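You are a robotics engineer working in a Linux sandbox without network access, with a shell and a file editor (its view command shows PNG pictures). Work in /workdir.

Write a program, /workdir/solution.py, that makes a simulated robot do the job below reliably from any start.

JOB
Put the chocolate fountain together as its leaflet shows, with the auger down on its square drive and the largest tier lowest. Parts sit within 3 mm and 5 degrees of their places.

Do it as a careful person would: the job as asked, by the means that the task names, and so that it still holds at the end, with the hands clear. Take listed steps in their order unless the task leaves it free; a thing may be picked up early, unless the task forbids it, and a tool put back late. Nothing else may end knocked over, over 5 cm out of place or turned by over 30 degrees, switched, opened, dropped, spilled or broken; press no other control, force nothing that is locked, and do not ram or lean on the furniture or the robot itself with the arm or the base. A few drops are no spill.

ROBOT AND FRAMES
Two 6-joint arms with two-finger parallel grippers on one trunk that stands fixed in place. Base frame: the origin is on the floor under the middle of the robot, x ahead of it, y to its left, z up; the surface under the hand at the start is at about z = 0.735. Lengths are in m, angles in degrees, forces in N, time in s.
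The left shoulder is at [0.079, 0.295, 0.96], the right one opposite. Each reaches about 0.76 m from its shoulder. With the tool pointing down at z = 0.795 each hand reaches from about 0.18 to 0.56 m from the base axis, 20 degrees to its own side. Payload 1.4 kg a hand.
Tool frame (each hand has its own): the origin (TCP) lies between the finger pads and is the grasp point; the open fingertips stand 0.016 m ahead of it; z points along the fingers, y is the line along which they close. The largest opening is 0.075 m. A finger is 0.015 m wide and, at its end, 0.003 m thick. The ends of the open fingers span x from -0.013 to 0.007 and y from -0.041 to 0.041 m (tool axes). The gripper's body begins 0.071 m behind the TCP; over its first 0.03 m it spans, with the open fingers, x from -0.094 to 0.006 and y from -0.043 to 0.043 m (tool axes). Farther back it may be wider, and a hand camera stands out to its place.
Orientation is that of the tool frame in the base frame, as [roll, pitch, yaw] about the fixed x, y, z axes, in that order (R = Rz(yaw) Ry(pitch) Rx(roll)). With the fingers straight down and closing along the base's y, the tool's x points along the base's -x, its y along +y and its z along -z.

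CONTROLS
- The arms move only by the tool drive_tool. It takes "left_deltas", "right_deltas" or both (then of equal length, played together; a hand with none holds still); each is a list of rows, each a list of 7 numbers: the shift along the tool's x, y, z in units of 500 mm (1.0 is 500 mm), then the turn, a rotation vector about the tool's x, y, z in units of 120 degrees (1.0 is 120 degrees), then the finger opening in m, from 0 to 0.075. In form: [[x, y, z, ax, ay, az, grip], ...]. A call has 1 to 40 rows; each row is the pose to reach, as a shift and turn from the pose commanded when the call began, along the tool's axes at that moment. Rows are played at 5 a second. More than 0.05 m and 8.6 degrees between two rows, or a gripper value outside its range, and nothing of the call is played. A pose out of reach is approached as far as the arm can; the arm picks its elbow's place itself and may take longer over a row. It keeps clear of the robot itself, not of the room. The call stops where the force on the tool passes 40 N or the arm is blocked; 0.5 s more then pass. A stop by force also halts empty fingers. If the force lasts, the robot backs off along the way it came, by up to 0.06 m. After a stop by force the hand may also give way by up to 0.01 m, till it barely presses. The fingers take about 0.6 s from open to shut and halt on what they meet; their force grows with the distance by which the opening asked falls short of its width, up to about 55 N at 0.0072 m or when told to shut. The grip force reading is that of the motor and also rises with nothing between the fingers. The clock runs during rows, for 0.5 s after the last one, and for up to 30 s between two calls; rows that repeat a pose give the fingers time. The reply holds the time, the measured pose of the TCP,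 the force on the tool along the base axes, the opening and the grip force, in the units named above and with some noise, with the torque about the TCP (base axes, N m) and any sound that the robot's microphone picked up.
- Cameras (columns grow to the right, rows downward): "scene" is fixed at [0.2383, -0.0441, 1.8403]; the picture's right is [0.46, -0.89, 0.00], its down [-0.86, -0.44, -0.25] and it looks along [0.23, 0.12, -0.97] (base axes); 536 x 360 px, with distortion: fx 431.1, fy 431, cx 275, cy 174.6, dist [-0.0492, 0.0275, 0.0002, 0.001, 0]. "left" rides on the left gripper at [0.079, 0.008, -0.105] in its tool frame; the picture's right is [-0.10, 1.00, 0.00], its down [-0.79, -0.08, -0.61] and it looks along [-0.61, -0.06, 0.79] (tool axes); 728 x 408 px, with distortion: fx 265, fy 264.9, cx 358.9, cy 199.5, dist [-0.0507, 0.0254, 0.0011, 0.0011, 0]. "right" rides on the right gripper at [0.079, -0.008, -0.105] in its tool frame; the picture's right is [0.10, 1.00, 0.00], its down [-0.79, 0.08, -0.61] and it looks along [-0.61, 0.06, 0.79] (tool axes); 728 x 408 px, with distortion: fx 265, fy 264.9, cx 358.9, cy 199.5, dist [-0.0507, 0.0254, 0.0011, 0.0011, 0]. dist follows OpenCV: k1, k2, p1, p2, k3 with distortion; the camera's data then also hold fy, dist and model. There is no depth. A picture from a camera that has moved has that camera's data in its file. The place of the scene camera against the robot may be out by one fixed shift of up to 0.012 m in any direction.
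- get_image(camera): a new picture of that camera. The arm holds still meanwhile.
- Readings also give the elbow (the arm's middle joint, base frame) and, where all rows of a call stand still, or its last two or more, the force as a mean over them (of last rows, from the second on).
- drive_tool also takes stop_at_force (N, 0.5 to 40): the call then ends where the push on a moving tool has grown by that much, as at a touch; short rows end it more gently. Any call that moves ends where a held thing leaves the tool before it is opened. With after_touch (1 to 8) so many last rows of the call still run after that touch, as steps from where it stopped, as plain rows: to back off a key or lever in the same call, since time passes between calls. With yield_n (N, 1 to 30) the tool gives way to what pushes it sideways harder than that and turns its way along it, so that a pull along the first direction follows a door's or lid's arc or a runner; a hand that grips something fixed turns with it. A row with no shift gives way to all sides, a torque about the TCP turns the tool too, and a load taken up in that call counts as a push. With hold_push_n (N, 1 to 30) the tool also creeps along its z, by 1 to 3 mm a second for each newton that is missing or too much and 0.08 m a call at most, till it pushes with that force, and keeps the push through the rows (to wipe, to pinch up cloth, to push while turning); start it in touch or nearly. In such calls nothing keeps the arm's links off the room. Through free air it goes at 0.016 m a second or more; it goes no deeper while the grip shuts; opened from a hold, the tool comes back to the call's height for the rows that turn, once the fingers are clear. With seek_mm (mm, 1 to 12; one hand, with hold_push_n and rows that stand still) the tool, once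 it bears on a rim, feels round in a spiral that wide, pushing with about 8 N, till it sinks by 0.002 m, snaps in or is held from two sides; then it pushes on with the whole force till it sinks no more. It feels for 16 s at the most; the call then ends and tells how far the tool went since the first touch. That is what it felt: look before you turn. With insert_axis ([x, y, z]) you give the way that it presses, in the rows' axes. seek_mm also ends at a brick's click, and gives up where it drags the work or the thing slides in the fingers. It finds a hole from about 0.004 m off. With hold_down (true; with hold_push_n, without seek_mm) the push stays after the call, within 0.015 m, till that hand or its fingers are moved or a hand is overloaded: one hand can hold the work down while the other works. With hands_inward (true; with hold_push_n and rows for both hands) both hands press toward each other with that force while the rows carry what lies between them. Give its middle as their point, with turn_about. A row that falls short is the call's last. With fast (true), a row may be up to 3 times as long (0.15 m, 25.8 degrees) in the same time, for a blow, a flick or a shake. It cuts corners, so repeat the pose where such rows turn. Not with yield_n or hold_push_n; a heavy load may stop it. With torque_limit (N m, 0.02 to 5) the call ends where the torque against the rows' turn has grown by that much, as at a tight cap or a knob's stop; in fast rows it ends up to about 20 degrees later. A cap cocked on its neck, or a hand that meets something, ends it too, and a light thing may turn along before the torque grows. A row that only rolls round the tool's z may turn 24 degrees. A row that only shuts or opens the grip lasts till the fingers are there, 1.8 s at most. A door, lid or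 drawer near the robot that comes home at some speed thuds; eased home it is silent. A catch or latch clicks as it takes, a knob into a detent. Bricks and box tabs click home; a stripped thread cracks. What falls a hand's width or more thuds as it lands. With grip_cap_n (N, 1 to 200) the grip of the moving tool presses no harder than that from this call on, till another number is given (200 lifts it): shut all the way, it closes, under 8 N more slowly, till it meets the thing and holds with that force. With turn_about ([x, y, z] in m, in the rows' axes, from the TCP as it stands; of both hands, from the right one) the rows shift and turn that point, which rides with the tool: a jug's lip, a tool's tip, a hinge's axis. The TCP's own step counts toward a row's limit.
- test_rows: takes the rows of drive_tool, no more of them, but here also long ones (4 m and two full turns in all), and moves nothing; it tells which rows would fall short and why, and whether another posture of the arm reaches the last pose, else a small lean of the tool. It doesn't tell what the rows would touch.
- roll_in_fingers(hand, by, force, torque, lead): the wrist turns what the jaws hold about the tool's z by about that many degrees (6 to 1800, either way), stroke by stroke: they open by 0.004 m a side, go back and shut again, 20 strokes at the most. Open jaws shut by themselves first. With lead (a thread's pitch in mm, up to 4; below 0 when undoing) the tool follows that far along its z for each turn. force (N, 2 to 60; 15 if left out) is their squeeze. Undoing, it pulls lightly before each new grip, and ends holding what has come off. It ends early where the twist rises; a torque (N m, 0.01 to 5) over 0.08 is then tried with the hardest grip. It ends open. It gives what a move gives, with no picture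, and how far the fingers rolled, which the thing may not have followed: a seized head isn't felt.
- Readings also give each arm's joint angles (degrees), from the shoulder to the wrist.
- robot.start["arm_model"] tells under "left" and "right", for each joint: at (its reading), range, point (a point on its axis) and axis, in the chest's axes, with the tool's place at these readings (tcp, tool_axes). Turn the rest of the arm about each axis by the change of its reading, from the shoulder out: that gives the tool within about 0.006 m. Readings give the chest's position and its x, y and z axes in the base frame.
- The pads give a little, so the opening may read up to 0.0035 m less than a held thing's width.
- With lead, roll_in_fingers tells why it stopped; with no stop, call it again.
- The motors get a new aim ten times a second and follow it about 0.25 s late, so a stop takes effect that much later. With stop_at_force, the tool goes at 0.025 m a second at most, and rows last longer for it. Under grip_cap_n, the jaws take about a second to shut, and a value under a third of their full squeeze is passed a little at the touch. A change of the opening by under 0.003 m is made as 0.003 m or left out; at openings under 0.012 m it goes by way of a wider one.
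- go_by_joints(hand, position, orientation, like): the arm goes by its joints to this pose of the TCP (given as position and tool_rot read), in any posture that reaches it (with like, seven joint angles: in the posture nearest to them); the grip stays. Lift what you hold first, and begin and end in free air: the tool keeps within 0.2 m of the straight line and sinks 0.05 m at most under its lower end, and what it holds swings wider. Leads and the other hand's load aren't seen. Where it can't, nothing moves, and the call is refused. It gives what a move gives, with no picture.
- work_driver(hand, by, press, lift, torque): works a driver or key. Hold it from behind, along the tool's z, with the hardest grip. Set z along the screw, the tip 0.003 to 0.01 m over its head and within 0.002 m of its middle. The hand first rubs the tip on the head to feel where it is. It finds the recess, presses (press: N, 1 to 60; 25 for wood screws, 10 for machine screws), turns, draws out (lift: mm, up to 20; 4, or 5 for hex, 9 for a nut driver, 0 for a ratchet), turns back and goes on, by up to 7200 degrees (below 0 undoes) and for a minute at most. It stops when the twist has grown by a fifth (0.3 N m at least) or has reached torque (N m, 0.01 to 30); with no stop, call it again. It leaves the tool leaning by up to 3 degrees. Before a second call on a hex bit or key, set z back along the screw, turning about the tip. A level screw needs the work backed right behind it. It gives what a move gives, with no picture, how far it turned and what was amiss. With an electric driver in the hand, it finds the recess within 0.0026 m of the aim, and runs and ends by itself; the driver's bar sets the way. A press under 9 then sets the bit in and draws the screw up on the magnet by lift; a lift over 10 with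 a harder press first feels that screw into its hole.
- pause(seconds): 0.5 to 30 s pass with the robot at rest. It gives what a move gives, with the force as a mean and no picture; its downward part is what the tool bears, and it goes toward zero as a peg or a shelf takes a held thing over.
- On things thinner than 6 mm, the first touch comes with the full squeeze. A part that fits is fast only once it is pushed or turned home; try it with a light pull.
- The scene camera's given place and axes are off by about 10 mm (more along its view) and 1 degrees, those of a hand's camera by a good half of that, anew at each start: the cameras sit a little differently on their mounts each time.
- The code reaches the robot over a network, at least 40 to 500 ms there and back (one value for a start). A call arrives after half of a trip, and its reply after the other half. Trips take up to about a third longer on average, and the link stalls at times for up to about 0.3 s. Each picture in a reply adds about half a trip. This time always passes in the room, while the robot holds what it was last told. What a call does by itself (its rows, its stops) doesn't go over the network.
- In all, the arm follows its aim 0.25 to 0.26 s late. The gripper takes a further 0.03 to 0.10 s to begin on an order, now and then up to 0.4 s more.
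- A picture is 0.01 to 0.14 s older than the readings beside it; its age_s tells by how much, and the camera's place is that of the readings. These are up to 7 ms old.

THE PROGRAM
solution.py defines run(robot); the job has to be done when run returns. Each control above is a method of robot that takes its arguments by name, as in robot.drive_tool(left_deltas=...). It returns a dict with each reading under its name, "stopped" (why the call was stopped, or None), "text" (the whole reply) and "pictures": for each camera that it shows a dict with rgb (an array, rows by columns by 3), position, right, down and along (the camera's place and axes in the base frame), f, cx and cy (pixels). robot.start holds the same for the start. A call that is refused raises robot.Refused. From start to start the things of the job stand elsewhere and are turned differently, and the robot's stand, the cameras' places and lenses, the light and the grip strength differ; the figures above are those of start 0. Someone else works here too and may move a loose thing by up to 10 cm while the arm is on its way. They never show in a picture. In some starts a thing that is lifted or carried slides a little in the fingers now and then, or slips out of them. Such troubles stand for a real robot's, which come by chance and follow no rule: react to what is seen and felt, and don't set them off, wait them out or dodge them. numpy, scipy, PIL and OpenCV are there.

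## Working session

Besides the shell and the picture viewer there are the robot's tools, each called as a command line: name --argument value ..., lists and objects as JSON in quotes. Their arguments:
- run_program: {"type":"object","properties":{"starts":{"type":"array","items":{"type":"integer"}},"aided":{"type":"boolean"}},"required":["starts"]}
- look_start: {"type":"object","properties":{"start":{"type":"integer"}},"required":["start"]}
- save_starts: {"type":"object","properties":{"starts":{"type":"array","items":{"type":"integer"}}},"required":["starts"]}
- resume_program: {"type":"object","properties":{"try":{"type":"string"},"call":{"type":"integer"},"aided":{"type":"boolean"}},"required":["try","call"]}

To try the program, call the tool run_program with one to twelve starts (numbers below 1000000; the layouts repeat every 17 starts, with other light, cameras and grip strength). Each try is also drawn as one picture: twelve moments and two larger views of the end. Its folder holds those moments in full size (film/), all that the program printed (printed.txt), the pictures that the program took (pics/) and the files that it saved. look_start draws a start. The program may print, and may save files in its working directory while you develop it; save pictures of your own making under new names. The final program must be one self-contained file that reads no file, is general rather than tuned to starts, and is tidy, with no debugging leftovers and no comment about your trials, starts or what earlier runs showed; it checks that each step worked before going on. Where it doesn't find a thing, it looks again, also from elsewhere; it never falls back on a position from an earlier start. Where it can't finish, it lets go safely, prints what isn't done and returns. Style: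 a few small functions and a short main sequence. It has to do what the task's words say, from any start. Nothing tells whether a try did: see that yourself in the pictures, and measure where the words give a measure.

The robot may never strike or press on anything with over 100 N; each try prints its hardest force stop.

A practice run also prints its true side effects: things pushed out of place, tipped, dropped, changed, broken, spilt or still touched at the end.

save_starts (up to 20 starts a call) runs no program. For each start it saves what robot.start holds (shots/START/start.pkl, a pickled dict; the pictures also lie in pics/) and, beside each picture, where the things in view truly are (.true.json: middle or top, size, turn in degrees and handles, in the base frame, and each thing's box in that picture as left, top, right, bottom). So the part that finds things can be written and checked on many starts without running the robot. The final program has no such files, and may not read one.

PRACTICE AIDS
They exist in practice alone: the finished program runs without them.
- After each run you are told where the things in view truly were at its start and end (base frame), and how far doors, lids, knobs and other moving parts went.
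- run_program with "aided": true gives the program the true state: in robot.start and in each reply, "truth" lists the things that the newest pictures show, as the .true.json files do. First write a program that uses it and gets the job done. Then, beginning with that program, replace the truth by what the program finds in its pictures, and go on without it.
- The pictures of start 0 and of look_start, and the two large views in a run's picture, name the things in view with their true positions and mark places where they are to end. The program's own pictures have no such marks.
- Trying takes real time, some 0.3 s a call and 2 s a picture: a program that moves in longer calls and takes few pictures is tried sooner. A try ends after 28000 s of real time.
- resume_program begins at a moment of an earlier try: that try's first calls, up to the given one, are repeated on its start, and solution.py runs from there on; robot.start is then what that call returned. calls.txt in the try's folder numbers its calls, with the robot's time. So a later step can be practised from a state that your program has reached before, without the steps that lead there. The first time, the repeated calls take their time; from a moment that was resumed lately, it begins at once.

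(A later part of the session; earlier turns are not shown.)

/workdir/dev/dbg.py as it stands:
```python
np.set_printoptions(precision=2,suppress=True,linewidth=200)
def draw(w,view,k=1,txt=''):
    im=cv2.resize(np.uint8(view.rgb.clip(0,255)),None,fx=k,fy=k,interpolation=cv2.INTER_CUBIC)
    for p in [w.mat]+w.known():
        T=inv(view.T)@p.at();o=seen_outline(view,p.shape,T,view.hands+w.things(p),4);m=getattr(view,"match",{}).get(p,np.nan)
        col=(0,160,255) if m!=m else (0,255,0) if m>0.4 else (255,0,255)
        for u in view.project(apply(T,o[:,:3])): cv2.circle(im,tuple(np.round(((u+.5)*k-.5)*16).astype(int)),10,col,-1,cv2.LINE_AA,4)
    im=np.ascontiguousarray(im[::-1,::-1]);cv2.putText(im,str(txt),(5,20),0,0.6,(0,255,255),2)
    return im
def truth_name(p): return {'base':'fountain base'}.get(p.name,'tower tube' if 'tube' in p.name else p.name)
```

```bash
cd /workdir && ls -la && ls src dev tmp | head -100 && wc -l src/* solution.py && cat build.sh
```

```text
total 120
drwxr-xr-x   9 agent agent  4096 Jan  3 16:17 .
drwxr-xr-x  22 root  root   4096 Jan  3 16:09 ..
-rwxr-xr-x   1 agent agent   198 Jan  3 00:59 build.sh
drwxr-xr-x   2 agent agent  4096 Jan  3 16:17 dev
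drwxr-xr-x   2 agent agent  4096 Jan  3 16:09 pics
drwxr-xr-x 103 agent agent  4096 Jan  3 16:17 runs
drwxr-xr-x  19 agent agent  4096 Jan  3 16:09 shots
-rw-r--r--   1 agent agent 79269 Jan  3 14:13 solution.py
drwxr-xr-x   2 agent agent  4096 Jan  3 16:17 src
drwxr-xr-x   3 agent agent  4096 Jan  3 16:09 start0
drwxr-xr-x   9 agent agent  4096 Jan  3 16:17 tmp
dev:
ba.py
ba2.py
ba3.py
base.py
blk.sh
dbg.py
ds.py
e1.py
e2.py
e3.py
e4.py
e5.py
ed.py
exp1.py
exp2.py
exp3.py
fin.py
free.py
hooks.py
kin.py
lg.sh
mkresume.py
mm.sh
mock.py
ov.py
refit.py
refit2.py
reg.py
replay.py
rp.sh
shapes.py
show.py
sm.sh
st.py
sv.py
t1.py
t2.py
tb.py
tb.sh
vis.py
x1.py
x2.py
x3.py
zoom.py

src:
1_geom.py
2_belief.py
3_vision.py
4_world.py
5_motion.py
6_job.py

tmp:
a.png
a.py
all.pkl
au.py
b.png
b.py
c.png
c.py
d.py
dr.py
e.py
f.py
f1.txt
f2.txt
free_012_start20.pkl
free_012_start23.pkl
free_012_start26.pkl
free_012_start33.pkl
g.py
h.py
j.py
k.py
l.py
m.py
m1.txt
m2.py
m2.txt
m3.py
m4.py
m5.py
mount.pkl
o1.txt
o2
o2.txt
poses.pkl
q.py
r2.py
r3.py
r4.py
r5.py
sol.py
sol2.py
src012
src013
src014
   181 src/1_geom.py
   213 src/2_belief.py
   226 src/3_vision.py
   243 src/4_world.py
   171 src/5_motion.py
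   435 src/6_job.py
  1557 solution.py
  3026 total
#!/bin/bash
cd /workdir; cat src/[1-9]*.py > solution.py
if [ "$1" != final ]; then cat dev/dbg.py dev/hooks.py "$@" >> solution.py; fi
python3 -c "import ast;ast.parse(open('solution.py').read())"
```

```bash
cd /workdir && mkdir -p bak && cp -r src bak/src021 && ls -la src bak/src021 && cat src/1_geom.py src/2_belief.py
```

```text
bak/src021:
total 92
drwxr-xr-x 2 agent agent  4096 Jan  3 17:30 .
drwxr-xr-x 3 agent agent  4096 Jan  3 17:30 ..
-rw-r--r-- 1 agent agent  7879 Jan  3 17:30 1_geom.py
-rw-r--r-- 1 agent agent 10249 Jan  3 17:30 2_belief.py
-rw-r--r-- 1 agent agent 12965 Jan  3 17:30 3_vision.py
-rw-r--r-- 1 agent agent 13685 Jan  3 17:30 4_world.py
-rw-r--r-- 1 agent agent  8380 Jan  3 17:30 5_motion.py
-rw-r--r-- 1 agent agent 20256 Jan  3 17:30 6_job.py

src:
total 92
drwxr-xr-x  2 agent agent  4096 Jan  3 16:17 .
drwxr-xr-x 10 agent agent  4096 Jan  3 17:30 ..
-rw-r--r--  1 agent agent  7879 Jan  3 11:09 1_geom.py
-rw-r--r--  1 agent agent 10249 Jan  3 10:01 2_belief.py
-rw-r--r--  1 agent agent 12965 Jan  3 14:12 3_vision.py
-rw-r--r--  1 agent agent 13685 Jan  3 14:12 4_world.py
-rw-r--r--  1 agent agent  8380 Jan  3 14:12 5_motion.py
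-rw-r--r--  1 agent agent 20256 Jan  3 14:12 6_job.py
"""Puts the chocolate fountain together with two arms, guided by the hand cameras.

A Kalman filter holds the errors of both arms and cameras and the poses of all parts. Every
picture updates it by fitting the known outlines to the edges that the picture shows.
"""
from itertools import product

import cv2
import numpy as np
from numpy.linalg import inv, norm
from scipy.linalg import block_diag
from scipy.ndimage import map_coordinates, maximum_filter
from scipy.spatial import ConvexHull, KDTree
from scipy.spatial.transform import Rotation

MM, DEG = 1e-3, np.pi / 180
UP = np.array([0, 0, 1.0])
TABLE, BOARD = 0.735, 0.747
MAT = np.array([0.1566, 0.3717])
OPEN = 0.075
RANDOM = np.random.default_rng(0)


# ---------------------------------------------------------------- geometry

def pose(shift=(0, 0, 0), turn=(0, 0, 0)):
    T = np.eye(4)
    T[:3, :3], T[:3, 3] = cv2.Rodrigues(np.array(turn, float))[0], shift
    return T


def nudged(T, d):
    return T @ pose(d[:3], d[3:])


def offset(A, B):
    """Shift and rotation vector that lead from pose A to pose B, in the axes of A."""
    T = inv(A) @ B
    return np.concatenate([T[:3, 3], Rotation.from_matrix(T[:3, :3]).as_rotvec()])


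def apply(T, points):
    return points @ T[:3, :3].T + T[:3, 3]


def unit(v):
    return v / (norm(v, axis=-1, keepdims=True) + 1e-12)


def best_of(options):
    """The option that begins with the highest score."""
    return max(options, key=lambda option: option[0])


def spread(xy, z, tilt, yaw):
    """Standard deviations of a pose, from mm and degrees."""
    return np.array([xy * MM, xy * MM, z * MM, tilt * DEG, tilt * DEG, yaw * DEG])


def ring(radius, angle, height):
    return np.column_stack(np.broadcast_arrays(radius * np.cos(angle), radius * np.sin(angle), height))


def along(line, step):
    """Evenly spaced points on a polyline, each with its direction (rows of six)."""
    run = np.r_[0, np.cumsum(norm(np.diff(line, axis=0), axis=1))]
    at = np.arange(step / 2, run[-1], step)
    i = np.searchsorted(run, at) - 1
    way = unit(line[i + 1] - line[i])
    return np.c_[line[i] + way * (at - run[i])[:, None], way]


class Convex:
    """The convex hull of some corners (mm)."""

    def __init__(self, corners):
        self.corners = np.array(list(corners)) * MM
        hull = ConvexHull(self.corners)
        self.planes = np.unique(hull.equations.round(5), axis=0)
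        self.cloud = np.vstack([self.corners] + [along(self.corners[s], 0.04)[:, :3] for s in hull.simplices])

    def heights(self, points):
        return points @ self.planes[:, :3].T + self.planes[:, 3]

    def distance(self, T, points):
        """About the least distance to some points, which T takes into the hull's frame."""
        planes = self.planes @ T
        return (planes[:, :3] @ points.T + planes[:, 3:]).max(0).min()

    def hides(self, eye, points):
        start, end = self.heights(eye) - 1.5 * MM, self.heights(points) - 1.5 * MM
        t = start / (start - end + 1e-12)
        return np.where(start > end, t, 0).max(1, initial=0) < np.where(start < end, t, 1).min(1, initial=1)


def box(*spans):
    return Convex(product(*spans))


class Lines:
    """A shape that is known by some polylines (mm)."""

    def __init__(self, *lines):
        self.lines = [np.array(line) * MM for line in lines]

    def outline(self, eye, step):
        return np.vstack([np.zeros((0, 6))] + [along(line, step) for line in self.lines])


class Turned(Lines):
    """A solid of revolution; its corners are (radius, height, is sharp) in mm, outside first."""

    def __init__(self, corners, *lines):
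        super().__init__(*lines)
        corners = np.array(corners, float)
        self.at, self.sharp = corners[:, :2] * MM, corners[:, 2] > 0
        self.run = np.roll(self.at, -1, 0) - self.at
        self.radius, self.height = self.at.max(0)
        rings = np.vstack([self.at, along(self.at, 0.012)[:, :2]])
        self.cloud = np.vstack([ring(r, np.arange(0, 2 * np.pi, 0.008 / (r + 0.001)), z) for r, z in rings]
                               + [super().outline(None, 0.006)[:, :3]])
        self.hull = Convex(np.vstack([ring(max(self.radius, 0.012), np.arange(12) * np.pi / 6, z)
                                      for z in (0, self.height)]) / MM)

    def hides(self, eye, points):
        """Whether the solid cuts the line of sight to each point."""
        ray, (r, z), (dr, dz) = eye - points, self.at.T, self.run.T + 1e-6
        r0, r1 = r + dr / dz * (points[:, 2:] - z), dr / dz * ray[:, 2:]
        a = (ray[:, :2] ** 2).sum(1)[:, None] - r1 * r1 + 1e-15
        b = (ray[:, :2] * points[:, :2]).sum(1)[:, None] - r0 * r1
        disc = b * b - a * ((points[:, :2] ** 2).sum(1)[:, None] - r0 * r0)
        t = (np.multiply.outer([-1, 1], np.sqrt(abs(disc))) - b) / a
        u = (points[:, 2:] + t * ray[:, 2:] - z) / dz
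        return ((disc > 0) & (t * norm(ray, axis=1)[:, None] > 1.5 * MM) & (t < 1) & (u >= 0) & (u <= 1)).any((0, 2))

    def outline(self, eye, step):
        """The rims and silhouettes that are seen from eye."""
        far, bearing = np.hypot(*eye[:2]), np.arctan2(eye[1], eye[0])
        normal = unit(self.run[:, ::-1] * [1, -1])
        level = normal[:, 0] * self.at[:, 0] - normal[:, 1] * (eye[2] - self.at[:, 1])
        found = [super().outline(eye, step)]
        for i, ((r, z), (dr, dz)) in enumerate(zip(self.at, self.run)):
            t = np.linspace(0, 2 * np.pi, int(2 * np.pi * r / step), endpoint=False)
            before, after = (normal[j, 0] * far * np.cos(t - bearing) > level[j] for j in (i - 1, i))
            t = t[before | after if self.sharp[i] else before != after]
            found.append(np.c_[ring(r, t, z), ring(1, t + np.pi / 2, 0)])
            if abs(level[i]) < abs(normal[i, 0] * far):
                for t in bearing + np.array([-1, 1]) * np.arccos(level[i] / (normal[i, 0] * far)):
                    found.append(along(ring(np.array([r, r + dr]), t, [z, z + dz]), step))
        found = np.vstack(found)
        return found[~self.hides(eye, found[:, :3])]


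def tier(r):
    d = r - 22
    return Turned([(r - 2, 0, 0), (r, 0.5, 1), (r - 0.09 * d, 7.8, 0), (r - 0.3 * d, 13.1, 0), (r - 0.6 * d, 16.7, 0),
                   (21, 18.2, 1), (21, 32, 1), (16.7, 32, 1), (16.7, 18.2, 1), (r - 0.4 * d, 11, 0)])


SQUARE = np.array([(1, 1, 1), (-1, 1, 1), (-1, -1, 1), (1, -1, 1), (1, 1, 1)])
BASE = Turned([(0, 0, 0), (67, 1.5, 0), (71.6, 7.7, 0), (65.7, 47, 0), (63, 50, 0), (12.4, 50, 1), (12.4, 58.2, 0),
               (10.4, 62, 0), (0, 62, 0)])
BASIN = Turned([(12.8, 0, 1), (61, 0, 0), (81.4, 24.9, 0), (86, 26.7, 0), (86, 28, 1), (80.9, 27.7, 1), (57, 3, 0),
                (20, 3, 0), (20, 22, 1), (16, 22, 0), (16, 28.5, 0), (13.7, 31.9, 0), (12.8, 32, 1)])
FLIGHT, PITCH = np.arange(30, 150, 0.7), 22
AUGER = Turned([(0, 0, 0), (9, 0, 1), (9, 22, 1), (4.7, 22, 0), (4.7, 171, 0), (3.7, 172, 0), (0, 172, 0)],
               ring(12, (FLIGHT - 34.6) / PITCH * 2 * np.pi, FLIGHT))
TUBE = Turned([(16.8, 0, 1), (20.2, 0, 1), (20.2, 36, 1), (16.2, 36, 0), (16.2, 57.1, 0), (14.6, 59.7, 0),
               (13, 60, 1), (13, 10, 1), (16.8, 10, 0)])
CROWN = Turned([(16.8, 0, 1), (20, 0, 1), (20, 14, 0), (27.9, 24, 1), (25, 24, 0), (16, 13, 0), (13.1, 12.9, 1),
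                (13.1, 10, 0), (16.8, 10, 0)])
LARGE, MEDIUM, SMALL = tier(62), tier(50), tier(38.1)
MAT_EDGE = Lines(SQUARE * np.r_[MAT / MM, 0])
SHELF = box((-200, 165), (-436, 436), (792, 861))
SHELF_EDGES = Lines([(100, -434, 858), (163, -434, 858), (163, 434, 858), (100, 434, 858)],
                    [(163, -434, 794), (163, 434, 794)])
FINGER_EDGE = np.array([(-33.3, 0.8, -17.9), (-7.1, 0, 13.9), (4.8, 0.1, 14.9), (5.5, 2.6, 14.6), (5.2, 7.5, -11.8),
                        (5.4, 18.7, -39.3)])
OPEN_FINGERS = Lines(*((FINGER_EDGE + (0, 37.5, 0)) * (1, side, 1) for side in (1, -1)))


# ---------------------------------------------------------------- what is known

class Belief:
    """Kalman filter over the small errors of all frames."""

    def __init__(self):
        self.x, self.P = np.zeros(0), np.zeros((0, 0))

    def add(self, sd):
        self.x, self.P = np.r_[self.x, 0 * sd], block_diag(self.P, np.diag(sd ** 2))
        return np.arange(len(self.x) - len(sd), len(self.x))

    def blur(self, states, sd, keep=1.0):
        keep = np.broadcast_to(keep, len(states))
        self.x[states] *= keep
        self.P[states] *= keep[:, None]
        self.P[:, states] *= keep
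        self.P[states, states] += sd ** 2

    def between(self, a, b):
        """The pose of frame b in frame a, and its derivative by the states."""
        T, H = inv(a.at()) @ b.at(), np.zeros((6, len(self.x)))
        for i in a.depends() ^ b.depends():
            self.x[i] += 1e-6
            D = inv(a.at() @ T) @ b.at()
            self.x[i] -= 1e-6
            H[:, i] = D[[0, 1, 2, 2, 0, 1], [3, 3, 3, 1, 2, 0]] / 1e-6
        return T, H

    def learn(self, a, b, seen, info, pull):
        """Takes in that b was seen from a at a pose, with the fit's curvature and slope there."""
        before = self.x.copy()
        for _ in range(4):
            T, H = self.between(a, b)
            gain = self.P @ H.T @ inv(np.eye(6) + info @ H @ self.P @ H.T)
            step = before + gain @ (info @ (offset(T, seen) + H @ (self.x - before)) + pull) - self.x
            self.x += step
            if abs(step).max() < 0.01:
                break
        self.P -= gain @ info @ H @ self.P
        self.P = (self.P + self.P.T) / 2


class Frame:
    """A pose in a parent frame (None for the room), with six states for its error."""

    def __init__(self, belief, parent, local, sd):
        self.belief, self.parent, self.local, self.states = belief, parent, local, belief.add(sd)

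    def at(self):
        T = nudged(self.local, self.belief.x[self.states])
        return self.parent.at() @ T if self.parent else T

    def depends(self):
        return set(self.states) | (self.parent.depends() if self.parent else set())

    def put(self, parent, T, sd):
        self.parent, self.local = parent, inv(parent.at()) @ T if parent else T
        self.belief.blur(self.states, sd, 0.0)

    def doubt(self, xy, z, tilt=0.0, yaw=0.0, pivot=0.0):
        """The covariance of all states for a shift (mm) of this frame and a turn (degrees) about a height."""
        root = np.diag(spread(xy, z, tilt, yaw))
        root[[0, 1], [4, 3]] = np.array([-1, 1]) * pivot * tilt * DEG
        root = np.eye(len(self.belief.x))[:, self.states] @ root
        return root @ root.T


class Part(Frame):
    """A thing of the job; level is the height of its foot in the finished fountain."""

    def __init__(self, belief, name, shape, colour, level, weight):
        super().__init__(belief, None, pose(), np.zeros(6))
        self.name, self.shape, self.colour, self.level, self.weight = name, shape, colour, level * MM, weight
        self.known = self.placed = False
        self.pivot, self.misses = 0.0, 0

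    def wobble(self, xy, z, turn):
        """The doubt from a shift, and a turn about the height at which it is held or about its foot."""
        return self.doubt(xy, z, turn, turn * (self.shape is AUGER), self.pivot)

    def loosen(self, xy, z, turn):
        self.belief.P += self.wobble(xy, z, turn)

    def take(self, arm, height):
        arm.held, self.pivot = self, height
        self.put(arm, self.at(), spread(0.5, 0.5, 0.5, 0))
        self.loosen(1.2, 1.2, 2)

    def leave(self, T):
        self.parent.held, self.pivot, fall = None, 0.0, abs(self.at() - T)[2, 3] / MM
        self.put(None, T, spread(1, 1 + 0.6 * fall, 1.5, 3 * (self.shape is AUGER)))

    def jumps(self, eye):
        """The sudden moves to reckon with where it doesn't match the picture of an arm's camera."""
        if isinstance(self.parent, Arm):
            return self.wobble(1.5, 2, 3), self.wobble(4, 6, 10)
        if self.shape is AUGER:
            return self.wobble(1, 1, 3),
        pushed = (self.parent or self).doubt(5, 0.2) + eye.root.doubt(1.5, 1.5)
        return (pushed,) if self.placed else (pushed, pushed + self.wobble(0, 5, 9))


LINKS = np.array([(0, 0, 0), (20, 0, 0), (0, 0, 264), (-60, 0, 245), (0, 0, 74), (0, 0, 166.1), (44.2, 0, 0)]) * MM
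LIMITS = np.array([(-148, 173), (-88, 118), (26, 175), (-88, 88), (2, 178), (-118, 118)]) * DEG
PLAY = np.array([0.15, 0.08, 0.08, 0.15, 0.15, 0.15])
STIFFNESS = np.array([80, 80, 80, 10, 10, 10])
MOUNTS = {"left": pose((0.0785, 0.0078, -0.1048), (-0.4965, -0.5473, 1.6018)),
          "right": pose((0.0793, -0.0081, -0.1045), (-0.5336, -0.4836, 1.4155))}
FINGER = [np.array([(-7, 0, 14), (-7, 2.6, 14), (5.5, 0, 15), (5.5, 2.6, 15),
                    (-30, 0, -14), (-30, 8, -14), (5.5, 0, -14), (5.5, 8, -14)]),
          np.array([(-30, 0, -14), (-30, 8, -14), (5.5, 0, -14), (5.5, 8, -14), (5.5, 19, -39), (5.5, 24, -62),
                    (-88, 0, -66), (-88, 24, -66), *product((-90, 5.5), (0, 24), (-74,))])]
FINGERS = [(side, Convex(piece * (1, side, 1))) for piece in FINGER for side in (1, -1)]
LIMBS = [(6, box((-94, 6), (-46, 46), (-100, -71))), (6, box((-92, 6), (-46, 46), (-71, -59))),
         (4, box((-33, 33), (-33, 33), (-33, 66))),
         (3, box((-95, 32), (-42, 42), (-32, 104))), (2, box((-90, 10), (-38, 38), (-35, 245))),
         (1, box((-45, 45), (-50, 50), (0, 300)))]
CAMERA = box((-14, 14), (-14, 14), (-27, -2))


class Arm:
    """An arm's true pose: its joint readings plus learnt offsets, sag and play."""

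    def __init__(self, belief, side):
        self.belief, self.side, self.sign = belief, side, 1 if side == "left" else -1
        self.axes = np.array([(0, 0, -self.sign), *[(0, 1, 0)] * 3, (-self.sign, 0, 0), (0, 0, -self.sign), (0, 0, 0)])
        self.root = Frame(belief, None, pose((0.06, 0.3 * self.sign, 0.96)), spread(10, 10, 1.2, 1))
        self.offsets = belief.add(np.array([1, 1, 1, 4, 4, 4]) * DEG)
        self.sag = belief.add(np.array([0, 1.2, 1.5, 3, 5, 3, 0, 1.2, 1.2, 0.25, 0.2, 0.2]) * DEG)
        self.play = belief.add(np.zeros(6))
        self.camera = Frame(belief, self, MOUNTS[side], spread(7, 7, 0.4, 0.4))
        self.q, self.gap, self.held = np.zeros(6), OPEN, None
        self.aim, self.lead, self.grip = None, np.zeros(3), OPEN

    def read(self, reply):
        q = np.delete(reply[self.side + "_joint angles"], 2) * DEG
        moved = np.maximum(abs(q - self.q) / DEG - 0.11, 0)
        keep = np.exp(-moved / [0.4, 20, 20, 20, 20, 20] - moved.max() / 60 - 0.03)
        self.belief.blur(self.play, np.sqrt(1 - keep ** 2) * PLAY * DEG, keep)
        self.q, self.gap, self.lever = q, reply[self.side + "_finger_gap"], self.levers(q)
        if self.aim is None:
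            self.aim = q

    def chain(self, q, root):
        """The frames of the six joints and the tool."""
        frames = [root]
        for link, axis, angle in zip(LINKS, self.axes, [*q[:4], q[4] - np.pi / 2, q[5], 0]):
            frames.append(frames[-1] @ pose(link, axis * angle))
        return frames[1:]

    def levers(self, q, point=(-0.035, 0, -0.09)):
        """The lever of the hand's weight about each joint; then the links' own, and the side of the wrist's play."""
        frames = self.chain(q, pose())
        weight = apply(frames[6], np.array(point))
        hand = np.array([F[:3, :3] @ axis @ np.cross(UP, weight - F[:3, 3]) for F, axis in zip(frames, self.axes[:6])])
        return np.array([hand, [0, *-np.diff(hand[1:4]), *np.tanh(hand[3:] / (0.03, 0.01, 0.005))]])

    def error(self, levers):
        x = self.belief.x
        return x[self.offsets] + x[self.play] + (x[self.sag].reshape(2, 6) * levers).sum(0)

    def droop(self, q):
        """By how much the true angles come to rest beyond commanded ones."""
        levers = self.levers(q)
        return self.error(levers) + (self.held.weight if self.held else 0) * levers[0] / STIFFNESS

    def pressing(self, q, depth):
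        """The pose, lower by a depth, toward which the soft arm presses straight down if it is held up at q."""
        lever = self.levers(q, (0, 0, 0))[0]
        return self.tool(q + depth * lever / STIFFNESS / (lever ** 2 / STIFFNESS).sum())

    def joints(self):
        return self.q + self.error(self.lever)

    def tool(self, q):
        return self.chain(q, self.root.at())[6]

    def at(self):
        return self.tool(self.joints())

    def depends(self):
        return {*self.offsets, *self.sag, *self.play, *self.root.states}

    def solve(self, T):
        """True joint angles that put the tool at T, or None."""
        T = inv(self.root.at()) @ T
        wrist, x, z = apply(T, -LINKS[5] - LINKS[6]), T[:3, 0], T[:3, 2]
        out = unit(wrist * (1, 1, 0))
        pitch = np.arctan2(z @ out, z[2]) % (2 * np.pi)
        r, h = wrist @ out - 0.02 - 0.074 * np.sin(pitch), wrist[2] - 0.074 * np.cos(pitch)
        upper, fore = norm(LINKS[2:4], axis=1)
        bend = np.arccos(np.clip((r * r + h * h - upper ** 2 - fore ** 2) / (2 * upper * fore), -1, 1))
        shoulder = np.arctan2(r, h) - np.arctan2(fore * np.sin(bend), upper + fore * np.cos(bend))
        elbow = bend + np.arctan2(60, 245)
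        flat = np.cos(pitch) * out - np.sin(pitch) * UP
        q = np.array([-self.sign * np.arctan2(out[1], out[0]), shoulder, elbow, pitch - shoulder - elbow,
                      np.pi / 2 + self.sign * np.arcsin(np.clip(z[1] * out[0] - z[0] * out[1], -1, 1)),
                      -self.sign * np.arctan2(-flat @ T[:3, 1], flat @ x)])
        return q if self.room(q) > 2 * DEG else None

    def room(self, q):
        """How far the nearest joint is from its limit."""
        q = q - self.belief.x[self.offsets]
        return min((q - LIMITS[:, 0]).min(), (LIMITS[:, 1] - q).min())

    def bodies(self, q, gap):
        """(pose, shape) of the fingertips, the rest of the fingers, the camera and the limbs."""
        frames = self.chain(q, self.root.at())
        return ([(frames[6] @ pose((0, side * gap / 2, 0)), shape) for side, shape in FINGERS]
                + [(frames[6] @ self.camera.local, CAMERA)] + [(frames[i], shape) for i, shape in LIMBS])
```

```bash
cd /workdir && cat src/3_vision.py src/4_world.py
```

```text
# ---------------------------------------------------------------- seeing

# Colours as ranges of warmth, log(r / b), of tint, log(r b / g g), of brightness and, at need, of log(r / g).
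COLOURS = {"blue": [(-0.7, 0.22), (-0.28, 0.03), (80, 175)], "wood": [(0.38, 1.1), (-0.5, 0), (100, 999)],
           "red": [(0.3, 9), (0.25, 9), (30, 999)], "brown": [(0.45, 9), (-1, 0.3), (8, 110), (0.47, 9)],
           "gold": [(0.6, 9), (-9, -0.25), (25, 999)], "steel": [(-0.15, 0.38), (-0.25, 0.15), (60, 999)]}


class View:
    """A picture of a hand camera, prepared for finding edges and colours; its blue is that of the mat in it."""

    def __init__(self, arm, picture, reply):
        self.arm, self.reply, self.T = arm, reply, arm.camera.at()
        self.focal = np.array([picture["f"], picture.get("fy", picture["f"])])
        self.centre = np.array([picture["cx"], picture["cy"]])
        self.dist = np.array(picture.get("dist", np.zeros(5)))
        self.rgb = balanced(blurred(np.float32(picture["rgb"]), 0.7))
        self.image = 16 * np.sqrt(self.rgb + 8)
        gx, gy = (cv2.Sobel(self.image, cv2.CV_32F, *order) / 8 for order in ((1, 0), (0, 1)))
        xx, yy, xy = (gx * gx).sum(2), (gy * gy).sum(2), (gx * gy).sum(2)
        edges = np.dstack([xx - yy, 2 * xy]) / (xx + yy + 100)[..., None]
        self.edges = [blurred(edges, blur) for blur in (2.5, 0.8)]
        r, g, b = np.log(self.rgb + 4).transpose(2, 0, 1)
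        self.tints, self.colours = np.dstack([r - b, r + b - 2 * g, self.rgb.mean(2), r - g]), dict(COLOURS)
        warmth, _, light, _ = np.percentile(np.vstack([self.tints[self.coloured("blue") > 0], np.zeros(4)]), 40, 0)
        self.colours["blue"] = [(-0.7, max(warmth + 0.15, 0.04)), (-0.28, 0.12), (15, max(1.3 * light, 165))]
        by_mat = (cv2.blur(self.coloured("blue"), (25, 25)) > 0.04) & (cv2.erode(r - b, np.ones((5, 5))) < 0.4)
        self.mat_gain = np.float32(by_mat * max(1.45 + 3 * warmth, 1))

    def project(self, points):
        """Pixels of points that are given in the camera's frame."""
        x, y = (points[..., i] / np.maximum(points[..., 2], 1e-4) for i in (0, 1))
        r, (k1, k2, p1, p2, k3) = np.minimum(x * x + y * y, 3.5), self.dist
        gain = 1 + r * (k1 + r * (k2 + r * k3)) + 2 * (p1 * y + p2 * x)
        return np.stack([x * gain + p2 * r, y * gain + p1 * r], -1) * self.focal + self.centre

    def rays(self):
        """The directions of every fourth pixel."""
        pixels = np.mgrid[:self.rgb.shape[0]:4, :self.rgb.shape[1]:4][::-1].reshape(2, -1).T
        flat = cv2.undistortPoints(((pixels - self.centre) / self.focal)[:, None].copy(), np.eye(3), self.dist)[:, 0]
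        return unit(np.c_[flat, np.ones(len(flat))])

    def shows(self, points):
        pixels = self.project(points)
        return (points[:, 2] > 0.03) & (pixels > 3).all(1) & (pixels < np.array(self.rgb.shape[1::-1]) - 4).all(1)

    def normals(self, T, outline):
        pixels = self.project(apply(T, outline[:, :3]))
        way = unit(self.project(apply(T, outline[:, :3] + 1e-4 * outline[:, 3:])) - pixels)
        return pixels, way[:, ::-1] * (-1, 1)

    def coloured(self, colour):
        low, high = np.array(self.colours[colour], float).T
        return cv2.inRange(self.tints[..., :len(low)], low, high) / np.float32(255)

    def nearest_edges(self, pixels, normals, reach, of_mat):
        """For each pixel, how far along its normal the best edge lies, and how clear that is (0 to 1)."""
        steps = np.arange(-reach - 1.5, reach + 1.6, 0.5)
        line = pixels[:, None] + steps[:, None] * normals[:, None]
        strip = sum(sample(self.image, line + aside * normals[:, None, ::-1] * (1, -1)) for aside in (-1.2, 0, 1.2))
        change = (strip[:, 2:] - strip[:, :-2]) / 3
        slope = change @ (1, 0, -1) * sample(self.mat_gain, line[:, 1:-1]) - 3 if of_mat else norm(change, axis=2)
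        left, mid, right, steps = slope[:, :-2], slope[:, 1:-1], slope[:, 2:], steps[2:-2]
        score = (mid >= left) * (mid > right) * np.clip(mid - 2, 0, 40) * np.exp(-0.5 * (steps / (0.6 * reach)) ** 2)
        best = np.arange(len(score)), score.argmax(1)
        a, b, c = left[best], mid[best], right[best]
        fine = np.clip(0.25 * (a - c) / np.minimum(a - 2 * b + c, -1e-6), -0.5, 0.5)
        return steps[best[1]] + fine, (score[best] > 0) * np.clip((b - 3) / 8, 0, 1)


def sample(image, pixels):
    return cv2.remap(image, np.float32(pixels), None, cv2.INTER_LINEAR)


def blurred(image, pixels):
    return cv2.GaussianBlur(image, (0, 0), pixels)


def balanced(rgb):
    """The picture with its colours scaled so that the wooden table looks alike in any light."""
    r, g, b = rgb[::4, ::4].reshape(-1, 3).T + 1
    wood = (r > 1.1 * g) & (r < 1.45 * g) & (g > 1.2 * b) & (g < 1.9 * b) & (r > 0.7 * np.percentile(r, 97))
    return rgb * np.float32((232, 190, 133) / np.median([r[wood], g[wood], b[wood]], 1)) if wood.sum() > 300 else rgb


def search(sights, cov):
    """Random search for the nudge that lays a thing's outlines, given as (view, pose, outline), on the edges."""
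    values, vectors = np.linalg.eigh(cov)
    root = vectors * np.sqrt(abs(values))
    ways = [view.normals(T, outline)[1] for view, T, outline in sights]
    ways = [np.c_[n[:, 0] ** 2 - n[:, 1] ** 2, 2 * n[:, 0] * n[:, 1]] for n in ways]
    draws = RANDOM.normal(size=(700, 6)) * np.linspace(0, 2, 700)[:, None] ** 0.5
    for stage in range(7):
        nudges = draws @ root.T
        turns = Rotation.from_rotvec(-nudges[:, 3:]).as_matrix()
        score = sum((sample(view.edges[stage > 3], view.project(apply(T, outline[:, :3] @ turns + nudges[:, None, :3])))
                     * way).sum((1, 2)) for (view, T, outline), way in zip(sights, ways))
        score = score / (sum(map(len, ways)) + 5) - 0.003 * (draws ** 2).sum(1)
        best = draws[np.argsort(-score)[:12]]
        draws = np.vstack([best, np.repeat(best, 20, 0) + RANDOM.normal(size=(240, 6)) * 0.5 * 0.68 ** stage])
    return root @ best[0], score.max()


def seen_outline(view, shape, T, blockers, spacing):
    """The outline of a shape at pose T in the camera's frame, without what the blockers hide."""
    outline = shape.outline(inv(T)[:3, 3], spacing * max(norm(T[:3, 3]), 0.1) / view.focal[0])
    outline = outline[view.shows(apply(T, outline[:, :3]))]
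    return outline[unhidden(view.T[:3, 3], apply(view.T @ T, outline[:, :3]), blockers)]


def unhidden(eye, points, blockers):
    free = np.ones(len(points), bool)
    for T, shape in blockers:
        back = inv(T)
        free[free] = ~shape.hides(apply(back, eye), apply(back, points[free]))
    return free


def fit(view, shape, expected, cov, blockers, least=25):
    """Fits a shape's pose to the edges. Gives the matched share of its outline and what Belief.learn takes."""
    outline, nudge = seen_outline(view, shape, expected, blockers, 4), np.zeros(6)
    if len(outline) < least:
        return np.nan, None
    reaches = (60, 40, 24, 12, 6, 3, 2) if shape is MAT_EDGE else (4, 3, 2, 2)
    J = pixel_slopes(view, expected, outline)
    doubt = np.sqrt(((J @ cov) * J).sum(1).max())
    if shape is not MAT_EDGE and doubt > 2:
        nudge = search([(view, expected, outline[::1 + len(outline) // 100])], cov)[0]
    for reach in [r for r in reaches if r < 5 + 4 * doubt]:
        T = nudged(expected, nudge)
        if reach > 3:
            outline = seen_outline(view, shape, T, blockers, 3)
            if len(outline) < least:
                return np.nan, None
        miss, clear = view.nearest_edges(*view.normals(T, outline), reach, shape is MAT_EDGE)
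        J, step = pixel_slopes(view, T, outline), np.zeros(6)
        worth = clear * 100 / (len(outline) + 60) * min(4 / reach, 1) ** 3
        for _ in range(5):
            weight = worth / (1 + ((miss - J @ step) / (0.35 * reach)) ** 2) ** 2
            info, pull = J.T @ (J * weight[:, None]), J.T @ (weight * miss)
            step = np.linalg.solve(np.eye(6) + cov @ info, cov @ pull - nudge)
        nudge = nudge + step
    of_part = shape is not MAT_EDGE
    range_error = np.r_[inv(T)[:3, 3], 0, 0, 0] * 0.004 * of_part
    bias = np.diag(spread(0.25, 0.25, *[0.25 if of_part else 0.05] * 2) ** 2) + np.outer(range_error, range_error)
    trust = inv(np.eye(6) + info @ bias)
    return np.mean(clear * (abs(miss - J @ step) < 1)), (T, trust @ info, trust @ pull)


def pixel_slopes(view, T, outline):
    """How each outline pixel moves along its normal when the pose is nudged."""
    points, (pixels, normals) = outline[:, :3], view.normals(T, outline)
    G = np.column_stack([((view.project(apply(T, points + d)) - pixels) * normals).sum(1) for d in 1e-5 * np.eye(3)])
    return np.c_[G, np.cross(points, G)] / 1e-5


CELL = 0.005
GRID = np.dstack(np.mgrid[0.1:0.85:CELL, -0.75:0.75:CELL])


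def plan_view(views, images, height, caution=0.3):
    """The mean of some images, one for each view, on a level plane over the table."""
    points = np.c_[GRID.reshape(-1, 2), np.full(GRID[..., 0].size, height)]
    total, count = 0, caution
    for view, image in zip(views, images):
        local = apply(inv(view.T), points)
        pixels = view.project(local).reshape(GRID.shape)
        nearness = view.shows(local) * 0.16 / (local ** 2).sum(1)
        weight = sample(view.free, pixels / 4) * nearness.reshape(GRID.shape[:2])
        total, count = total + weight * sample(image, pixels), count + weight
    return total / count


def contrast(view, part, T):
    """How much more of a part's colour lies just inside its silhouette than just outside."""
    hull = cv2.convexHull(np.float32(view.project(apply(T, part.shape.cloud))))[:, 0]
    rings = hull.mean(0) + np.multiply.outer([0.6, 0.75, 0.9, 1.12, 1.2, 1.28], hull - hull.mean(0))
    free, seen = sample(view.free, rings / 4).reshape(2, -1), sample(view.marks[part.colour], rings).reshape(2, -1)
    inside, outside = (seen * free).sum(1) / (free.sum(1) + 3)
    return inside - outside


def spots(views, part, table):
    """The places on the table that show a part's colour best."""
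    seen = table * plan_view(views, [view.marks[part.colour] for view in views], BOARD + 0.4 * part.shape.height)
    size = min(part.shape.radius, 0.05) / CELL
    blobs = blurred(seen, 0.6 * size) - blurred(seen, 1.5 * size)
    peaks = (blobs == cv2.dilate(blobs, np.ones((7, 7)))) & (blobs > 0.03) & (GRID[..., 0] > 0.16)
    return GRID[peaks][np.argsort(-blobs[peaks])[:10]]


def evidence(view, colour, things):
    """How much each pixel speaks for a part of a colour. Before things of the same colour, only crossing edges do."""
    explained, edges = np.float32(~view.near_mat), view.edges[1]
    for T, shape in things:
        points = apply(inv(view.T) @ T, shape.cloud)
        if points[:, 2].min() > 0.02:
            cv2.fillConvexPoly(explained, cv2.convexHull(np.int32(view.project(points))), 1)
    crossing = blurred(norm(edges, axis=2), 4) - norm(blurred(edges, 4), axis=2)
    weight = np.where(explained, 2.5 * crossing, ~view.lettered)
    return blurred(view.marks[colour] * weight - 0.4 * view.bare, 1.5)


def tumbled(seen, shape, things):
    """Poses of any attitude, on the table or on some things, in which a shape fills the best cells of a space."""
    corner, filled = np.r_[GRID[0, 0], TABLE], np.zeros(seen.shape, bool)
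    cells = (np.vstack([apply(T, thing.cloud) for T, thing in things]) - corner) / CELL + 0.5
    filled.flat[np.ravel_multi_index(np.int32(cells.T), seen.shape, "clip")] = True
    ground = maximum_filter((filled * np.arange(seen.shape[2])).max(2, initial=3), 5)
    seen = np.where(maximum_filter(filled, (3, 3, 1)), -0.3, seen)
    body, odds = RANDOM.choice(shape.cloud, 120) - UP * shape.height / 2, np.maximum(seen.ravel(), 1e-3) ** 4
    cells = np.unravel_index(RANDOM.choice(seen.size, 4000, p=odds / odds.sum()), seen.shape)
    draws, scores = np.c_[np.transpose(cells), RANDOM.uniform(-1.6, 1.6, (4000, 3)) * (1, 1, 0)], -np.ones(4000)
    for count in np.geomspace(3500, 40, 80).astype(int):
        tries = draws + RANDOM.normal(size=draws.shape) * (0.7, 0.7, 0.7, 0.012 / shape.height, 0.012 / shape.height, 0)
        x, y, z = (body @ Rotation.from_rotvec(-tries[:, 3:]).as_matrix() / CELL + tries[:, None, :3]).T
        rise = np.maximum(-z.min(0), np.minimum((map_coordinates(ground, [x, y], order=0) - z).max(0), 0))
        tries[:, 2] += rise
        score = map_coordinates(seen, [x, y, z + rise], order=1).mean(0)
        draws, scores = np.where((score > scores)[:, None], tries, draws), np.maximum(score, scores)
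        order = np.argsort(-scores)
        unlike = np.unique(draws[order] // (5, 5, 5, 0.5, 0.5, 1), axis=0, return_index=True)[1]
        draws, scores = (values[order[np.sort(unlike)[:count]]] for values in (draws, scores))
    for draw, flip in product(draws, (0, np.pi)):
        yield pose(corner + draw[:3] * CELL, draw[3:]) @ pose(turn=(flip, 0, 0)) @ pose(-UP * shape.height / 2)

# ---------------------------------------------------------------- the robot and its table

# The parts in the leaflet's order, each with the height of its foot in the fountain (mm) and its weight.
STACK = [("base", BASE, "red", 0, 0), ("basin", BASIN, "steel", 50, 1.6), ("auger", AUGER, "steel", 62, 0.3),
         ("lower tube", TUBE, "brown", 72, 0.3), ("large tier", LARGE, "steel", 90, 0.7),
         ("middle tube", TUBE, "brown", 122, 0.3), ("medium tier", MEDIUM, "steel", 140, 0.5),
         ("upper tube", TUBE, "brown", 172, 0.3), ("small tier", SMALL, "steel", 190, 0.4),
         ("crown", CROWN, "gold", 222, 0.3)]
SURROUND = np.array([0.03, 0.17])
LETTERING = np.array([(-0.16, 0.185), (-0.127, 0.375)])
HOLDER = box((-21, 21), (-21, 21), (0, 24))


class World:
    """The robot, what is believed about it and the parts, and the looks that correct this."""

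    def __init__(self, robot):
        self.robot, self.belief = robot, Belief()
        self.arms = [Arm(self.belief, side) for side in ("left", "right")]
        self.mat = Part(self.belief, "mat", MAT_EDGE, "blue", 0, 0)
        self.parts = [Part(self.belief, *row) for row in STACK]
        self.base, self.basin, self.auger = self.parts[:3]
        self.mat.put(None, pose(UP * BOARD + (0.3, 0, 0)), np.zeros(6))
        self.goal, self.trunk = Frame(self.belief, None, pose(), np.zeros(6)), pose()
        self.base.placed, self.drive_turn, self.due, self.stale = True, None, None, True
        self.read(robot.start)

    def read(self, reply):
        self.reply = reply
        for arm in self.arms:
            arm.read(reply)

    def other(self, arm):
        return self.arms[arm is self.arms[0]]

    def known(self):
        return [part for part in self.parts if part.known]

    def holder(self):
        """The pose of the block on the board in which the auger is kept."""
        return self.mat.at() @ pose((0.09, 0.125, 0))

    def hands(self, view):
        """The robot's bodies that may stand in a picture."""
        return [(self.trunk, SHELF)] + [body for arm in self.arms for body in arm.bodies(arm.joints(), arm.gap)
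                                        if arm is not view.arm or body[1] is not CAMERA]

    def things(self, but=None, ahead=False):
        """(pose, shape) of all things but one part: as they stand, or ahead, as they will when its turn has come."""
        built = self.parts[:self.parts.index(but)] if ahead else []
        parts = [(self.base.at() @ pose(UP * p.level) if p in built else p.at(), p.shape)
                 for p in self.known() if p is not but]
        return [(self.holder(), HOLDER), *parts]

    def snap(self, arm):
        view = View(arm, self.robot.get_image(camera=arm.side)["pictures"][arm.side], self.reply)
        view.hands = self.hands(view)
        free = unhidden(view.T[:3, 3], apply(view.T, 0.4 * view.rays()), view.hands)
        view.free = np.float32(free).reshape(len(view.rgb[::4]), -1)
        return view

    def measure(self, view, frame, shape, need=0.4, jumps=()):
        """Fits a shape in a picture and learns from it if enough of its outline matches. Gives that share."""
        camera = view.arm.camera
        expected, H = self.belief.between(camera, frame)
        blockers, doubts = [] if shape is OPEN_FINGERS else view.hands + self.things(frame), self.belief.P
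        share, result = fit(view, shape, expected, H @ doubts @ H.T, blockers)
        for jump in jumps:
            if share < 0.5:
                other = fit(view, shape, expected, H @ (doubts + jump) @ H.T, blockers, 60)
                if other[0] > max(share + 0.2, 0.52):
                    (share, result), self.belief.P = other, doubts + jump
        if share > need:
            self.belief.learn(camera, frame, *result)
            view.T, view.hands = camera.at(), self.hands(view)
        return share

    def study(self, view):
        """Learns from all that a picture shows, and notes for each part how well it matched (nan if unseen)."""
        self.read(view.reply)
        view.T, view.hands = view.arm.camera.at(), self.hands(view)
        view.match = dict.fromkeys(self.parts, np.nan)
        view.match[self.mat] = self.measure(view, self.mat, MAT_EDGE, 0.35)
        for part in self.known():
            if norm(part.at()[:3, 3] - view.T[:3, 3]) < 0.55:
                view.match[part] = self.measure(view, part, part.shape, jumps=part.jumps(view.arm))
        return view

    def look(self, arm):
        """Takes and studies a picture. A loose part that two pictures in a row don't bear out has been moved."""
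        view = self.study(self.snap(arm))
        for part in self.known():
            if view.match[part] >= 0 and not (part.parent or part is self.base and self.basin.placed):
                part.misses = (part.misses + 1) * (view.match[part] < 0.25)
                part.known = part.misses < 2
                self.stale |= not part.known
        return view

    def mount(self, arm, views):
        """Finds how a camera sits on its hand from where its pictures show the open fingers."""
        outline, found = OPEN_FINGERS.outline(None, 3 * MM), []
        for depth in np.arange(-20, 21, 4) * MM:
            T = pose(UP * depth) @ inv(arm.camera.local)
            nudge, score = search([(view, T, outline) for view in views], np.diag(spread(4.5, 4.5, 0, 0) ** 2))
            found.append((score, nudged(T, nudge)))
        arm.camera.put(arm, arm.at() @ inv(best_of(found)[1]), spread(2.5, 2.5, 0.45, 0.45))
        for view in views:
            view.T = view.T @ inv(MOUNTS[arm.side]) @ arm.camera.local

    def calibrate(self, views):
        """Finds the mat, the errors of the arms and cameras from its outline, and the shelf of the robot's trunk."""
        for arm in self.arms:
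            self.mount(arm, [view for view in views if view.arm is arm])
        size = tuple(int(2 * half / CELL) for half in MAT[::-1])
        blue = plan_view(views, [view.coloured("blue") for view in views], BOARD)
        cover = blurred(cv2.blur(blue, size, borderType=cv2.BORDER_CONSTANT), 6)
        self.mat.put(None, pose((*GRID.reshape(-1, 2)[cover.argmax()], BOARD)), spread(30, 0, 0, 2))
        self.mat.known = True
        for _ in range(3):
            self.review(views, 0.8)
        sights = [(v, inv(v.T), seen_outline(v, SHELF_EDGES, inv(v.T), v.hands[1:], 2)) for v in views]
        nudge, _ = search([sight for sight in sights if len(sight[2])], np.diag(spread(10, 1, 0, 1) ** 2))
        self.trunk = nudged(pose(), nudge)

    def review(self, views, trust=0.0):
        """Studies the pictures of a survey, and forgets the parts that they don't bear out.

        As they are studied more than once, they lessen the doubts only by a share, the trust.
        """
        doubts = self.belief.P.copy()
        for view in views:
            self.measure(view, view.arm, OPEN_FINGERS, 0.6)
            self.study(view)
        for part in self.known():
            shares = [view.match[part] for view in views if view.match[part] >= 0]
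            part.known = bool(part.parent) or part is self.base and self.basin.placed or max(shares, default=1) > 0.45
        self.belief.P = doubts + trust * (self.belief.P - doubts)

    def on_board(self, points, margin=0.0):
        return (abs(apply(inv(self.mat.at()), points))[..., :2] < MAT + 0.008 - margin).all(-1)

    def guesses(self, views, part, table):
        """Poses in which a part may stand or lie, judged by colour alone, each with its doubt."""
        if part.shape is AUGER:
            yield self.holder(), spread(2, 0.5, 0.7, 0)
            return
        for x, y in spots(views, part, table):
            spot = np.array([x, y, BOARD if self.on_board(np.array([x, y, BOARD])) else TABLE])
            flat = self.on_board(spot, 0.02 + part.shape.radius / 3)
            yield pose(spot), spread(10, 1, 1, 0) if flat else spread(8, 6, 7, 0)
            for heading in range(0, 360 * (part.shape is TUBE), 30):
                yield lying(TUBE, spot, heading * DEG), spread(8, 6, 7, 0)

    def judge(self, views, part, guess, doubt):
        """How well the pictures' edges and colours agree with the best pose near a guess, and that pose."""
        sights = []
        for view in sorted(views, key=lambda view: norm(view.T[:3, 3] - guess[:3, 3])):
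            T = inv(view.T) @ guess
            if len(sights) < 4 and view.shows(middle(T, part.shape)[None]):
                line = seen_outline(view, part.shape, T, view.hands + self.things(), 4)
                sights += [(view, T, line[::1 + len(line) // 70])] * (len(line) > 25)
        if not sights:
            return 0, guess
        nudge, score = search(sights, np.diag(doubt ** 2))
        colour = np.mean([contrast(view, part, nudged(T, nudge)) for view, T, _ in sights])
        return score * (1.5 if part.shape is AUGER else np.sqrt(max(colour, 0))), nudged(guess, nudge)

    def mark(self, views):
        """Marks the parts' colours in the pictures. Gives a plan of where the table top was seen."""
        for view in views:
            T = inv(self.mat.at()) @ view.T
            rays = cv2.resize((view.rays() @ T[:3, :3].T).reshape(*view.free.shape, 3), view.rgb.shape[1::-1])
            on_mat = T[:2, 3] + rays[..., :2] * T[2, 3] / np.maximum(-rays[..., 2:], 1e-3)
            view.near_mat = (abs(on_mat) < MAT + SURROUND).all(2)
            view.lettered = cv2.inRange(on_mat, *LETTERING) > 0
            view.bare = view.coloured("blue") + view.coloured("wood") * (abs(on_mat) > MAT - 0.004).any(2)
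            view.marks = {colour: view.coloured(colour) * (1 - view.bare) for colour in COLOURS}
        table = np.pad(blurred(plan_view(views, [view.bare for view in views], TABLE), 4), 30)
        return np.minimum(2 * cv2.morphologyEx(table, cv2.MORPH_CLOSE, np.ones((51, 51)))[30:-30, 30:-30], 1) ** 2

    def find(self, views):
        """Looks for the parts that aren't known in the given pictures."""
        table, missing = self.mark(views), {part.shape: part for part in self.parts if not part.known}
        found = [(*self.judge(views, part, *guess), shape)
                 for shape, part in missing.items() for guess in self.guesses(views, part, table)]
        for score, T, shape in sorted(found, key=lambda f: -f[0]):
            part = next((p for p in self.parts if p.shape is shape and not p.known), None)
            taken = any(norm(middle(T, shape) - middle(p.at(), p.shape)) < max(shape.radius, p.shape.radius, 0.03)
                        for p in self.known())
            if part and score > 0.19 and not taken:
                self.rest(part, T)

    def recover(self, views, part):
        """Looks for a part that has fallen: onto the fountain, or anywhere else and in any attitude."""
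        alike = [(p.at(), p.shape) for p in self.known() if p.colour == part.colour]
        images = [evidence(view, part.colour, alike) for view in views]
        seen = np.dstack([plan_view(views, images, TABLE + level * CELL, 3) for level in range(60)])
        seen *= self.on_board(np.pad(GRID, [(0, 0), (0, 0), (0, 1)]), -SURROUND)[..., None]
        guesses = [self.base.at() @ pose(UP * (part.level + above)) for above in (0, 0.015)]
        guesses += tumbled(seen, part.shape, self.things())
        if part.shape is AUGER:
            score, T = self.judge_auger(views, guesses)
        else:
            found = [self.judge(views, part, T, spread(6, 6, 10, 0)) for T in guesses]
            _, T = best_of((score - 0.001 * rank, T) for rank, (score, T) in enumerate(found))
            score, T = best_of(self.judge(views, part, T, spread(6, 6, 10, 0)) for _ in range(24))
        if score > 0.25:
            self.rest(part, T)

    def judge_auger(self, views, guesses):
        """As judge, for the best of some guesses, or for the auger leaning in its holder."""
        guesses += [self.holder() @ pose(UP * 0.018, lean) for lean in ring(20 * DEG, np.arange(16) * np.pi / 8, 0)]
        found = [self.judge(views, self.auger, T, spread(4, 8, 3, 0)) for T in guesses if T[2, 2] > -0.7]
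        found = [self.judge(views, self.auger, T @ pose(turn=UP * turn * DEG), spread(3, 4, 2, 0))
                 for _, T in sorted(found, key=lambda f: -f[0])[:6] for turn in range(0, 360, 60)]
        return self.unscrew(views, best_of(found)[1])

    def unscrew(self, views, T):
        """The flight looks alike all along a screw motion: finds the auger's place on that from its ends."""
        screwed = [T @ pose(UP * turns * PITCH * MM, UP * turns * 2 * np.pi) for turns in np.linspace(-1.5, 1.5, 37)]
        return best_of(self.judge(views, self.auger, guess, spread(1, 0.5, 0.5, 0)) for guess in screwed)

    def rest(self, part, T):
        """Notes that a part rests near a pose: flat on the board, or else leaning or lying."""
        part.known, part.misses = True, 0
        yaw = 15 if part.shape is AUGER and norm((T - self.holder())[:3, 3]) > 0.01 else 1
        upright = T[2, 2] > np.cos(8 * DEG) and T[2, 3] < BOARD + 0.01
        if upright and self.on_board(T[:3, 3], 0.01 + part.shape.radius / 3):
            part.put(None, pose((*T[:2, 3], BOARD), UP * np.arctan2(T[1, 0], T[0, 0])), spread(3, 0.15, 0.05, yaw))
        else:
            part.put(None, T, spread(3, 3, 1.5 if part.shape is AUGER else 4, yaw))


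def lying(shape, spot, heading):
    """The pose of a shape that lies on its side at a spot."""
    T = pose(turn=UP * heading) @ pose(turn=(0, (73 if shape is CROWN else 90) * DEG, 0)) @ pose(-UP * shape.height / 2)
    return pose(spot - UP * apply(T, shape.cloud)[:, 2].min()) @ T


def middle(T, shape):
    return apply(T, UP * shape.height / 2)
```

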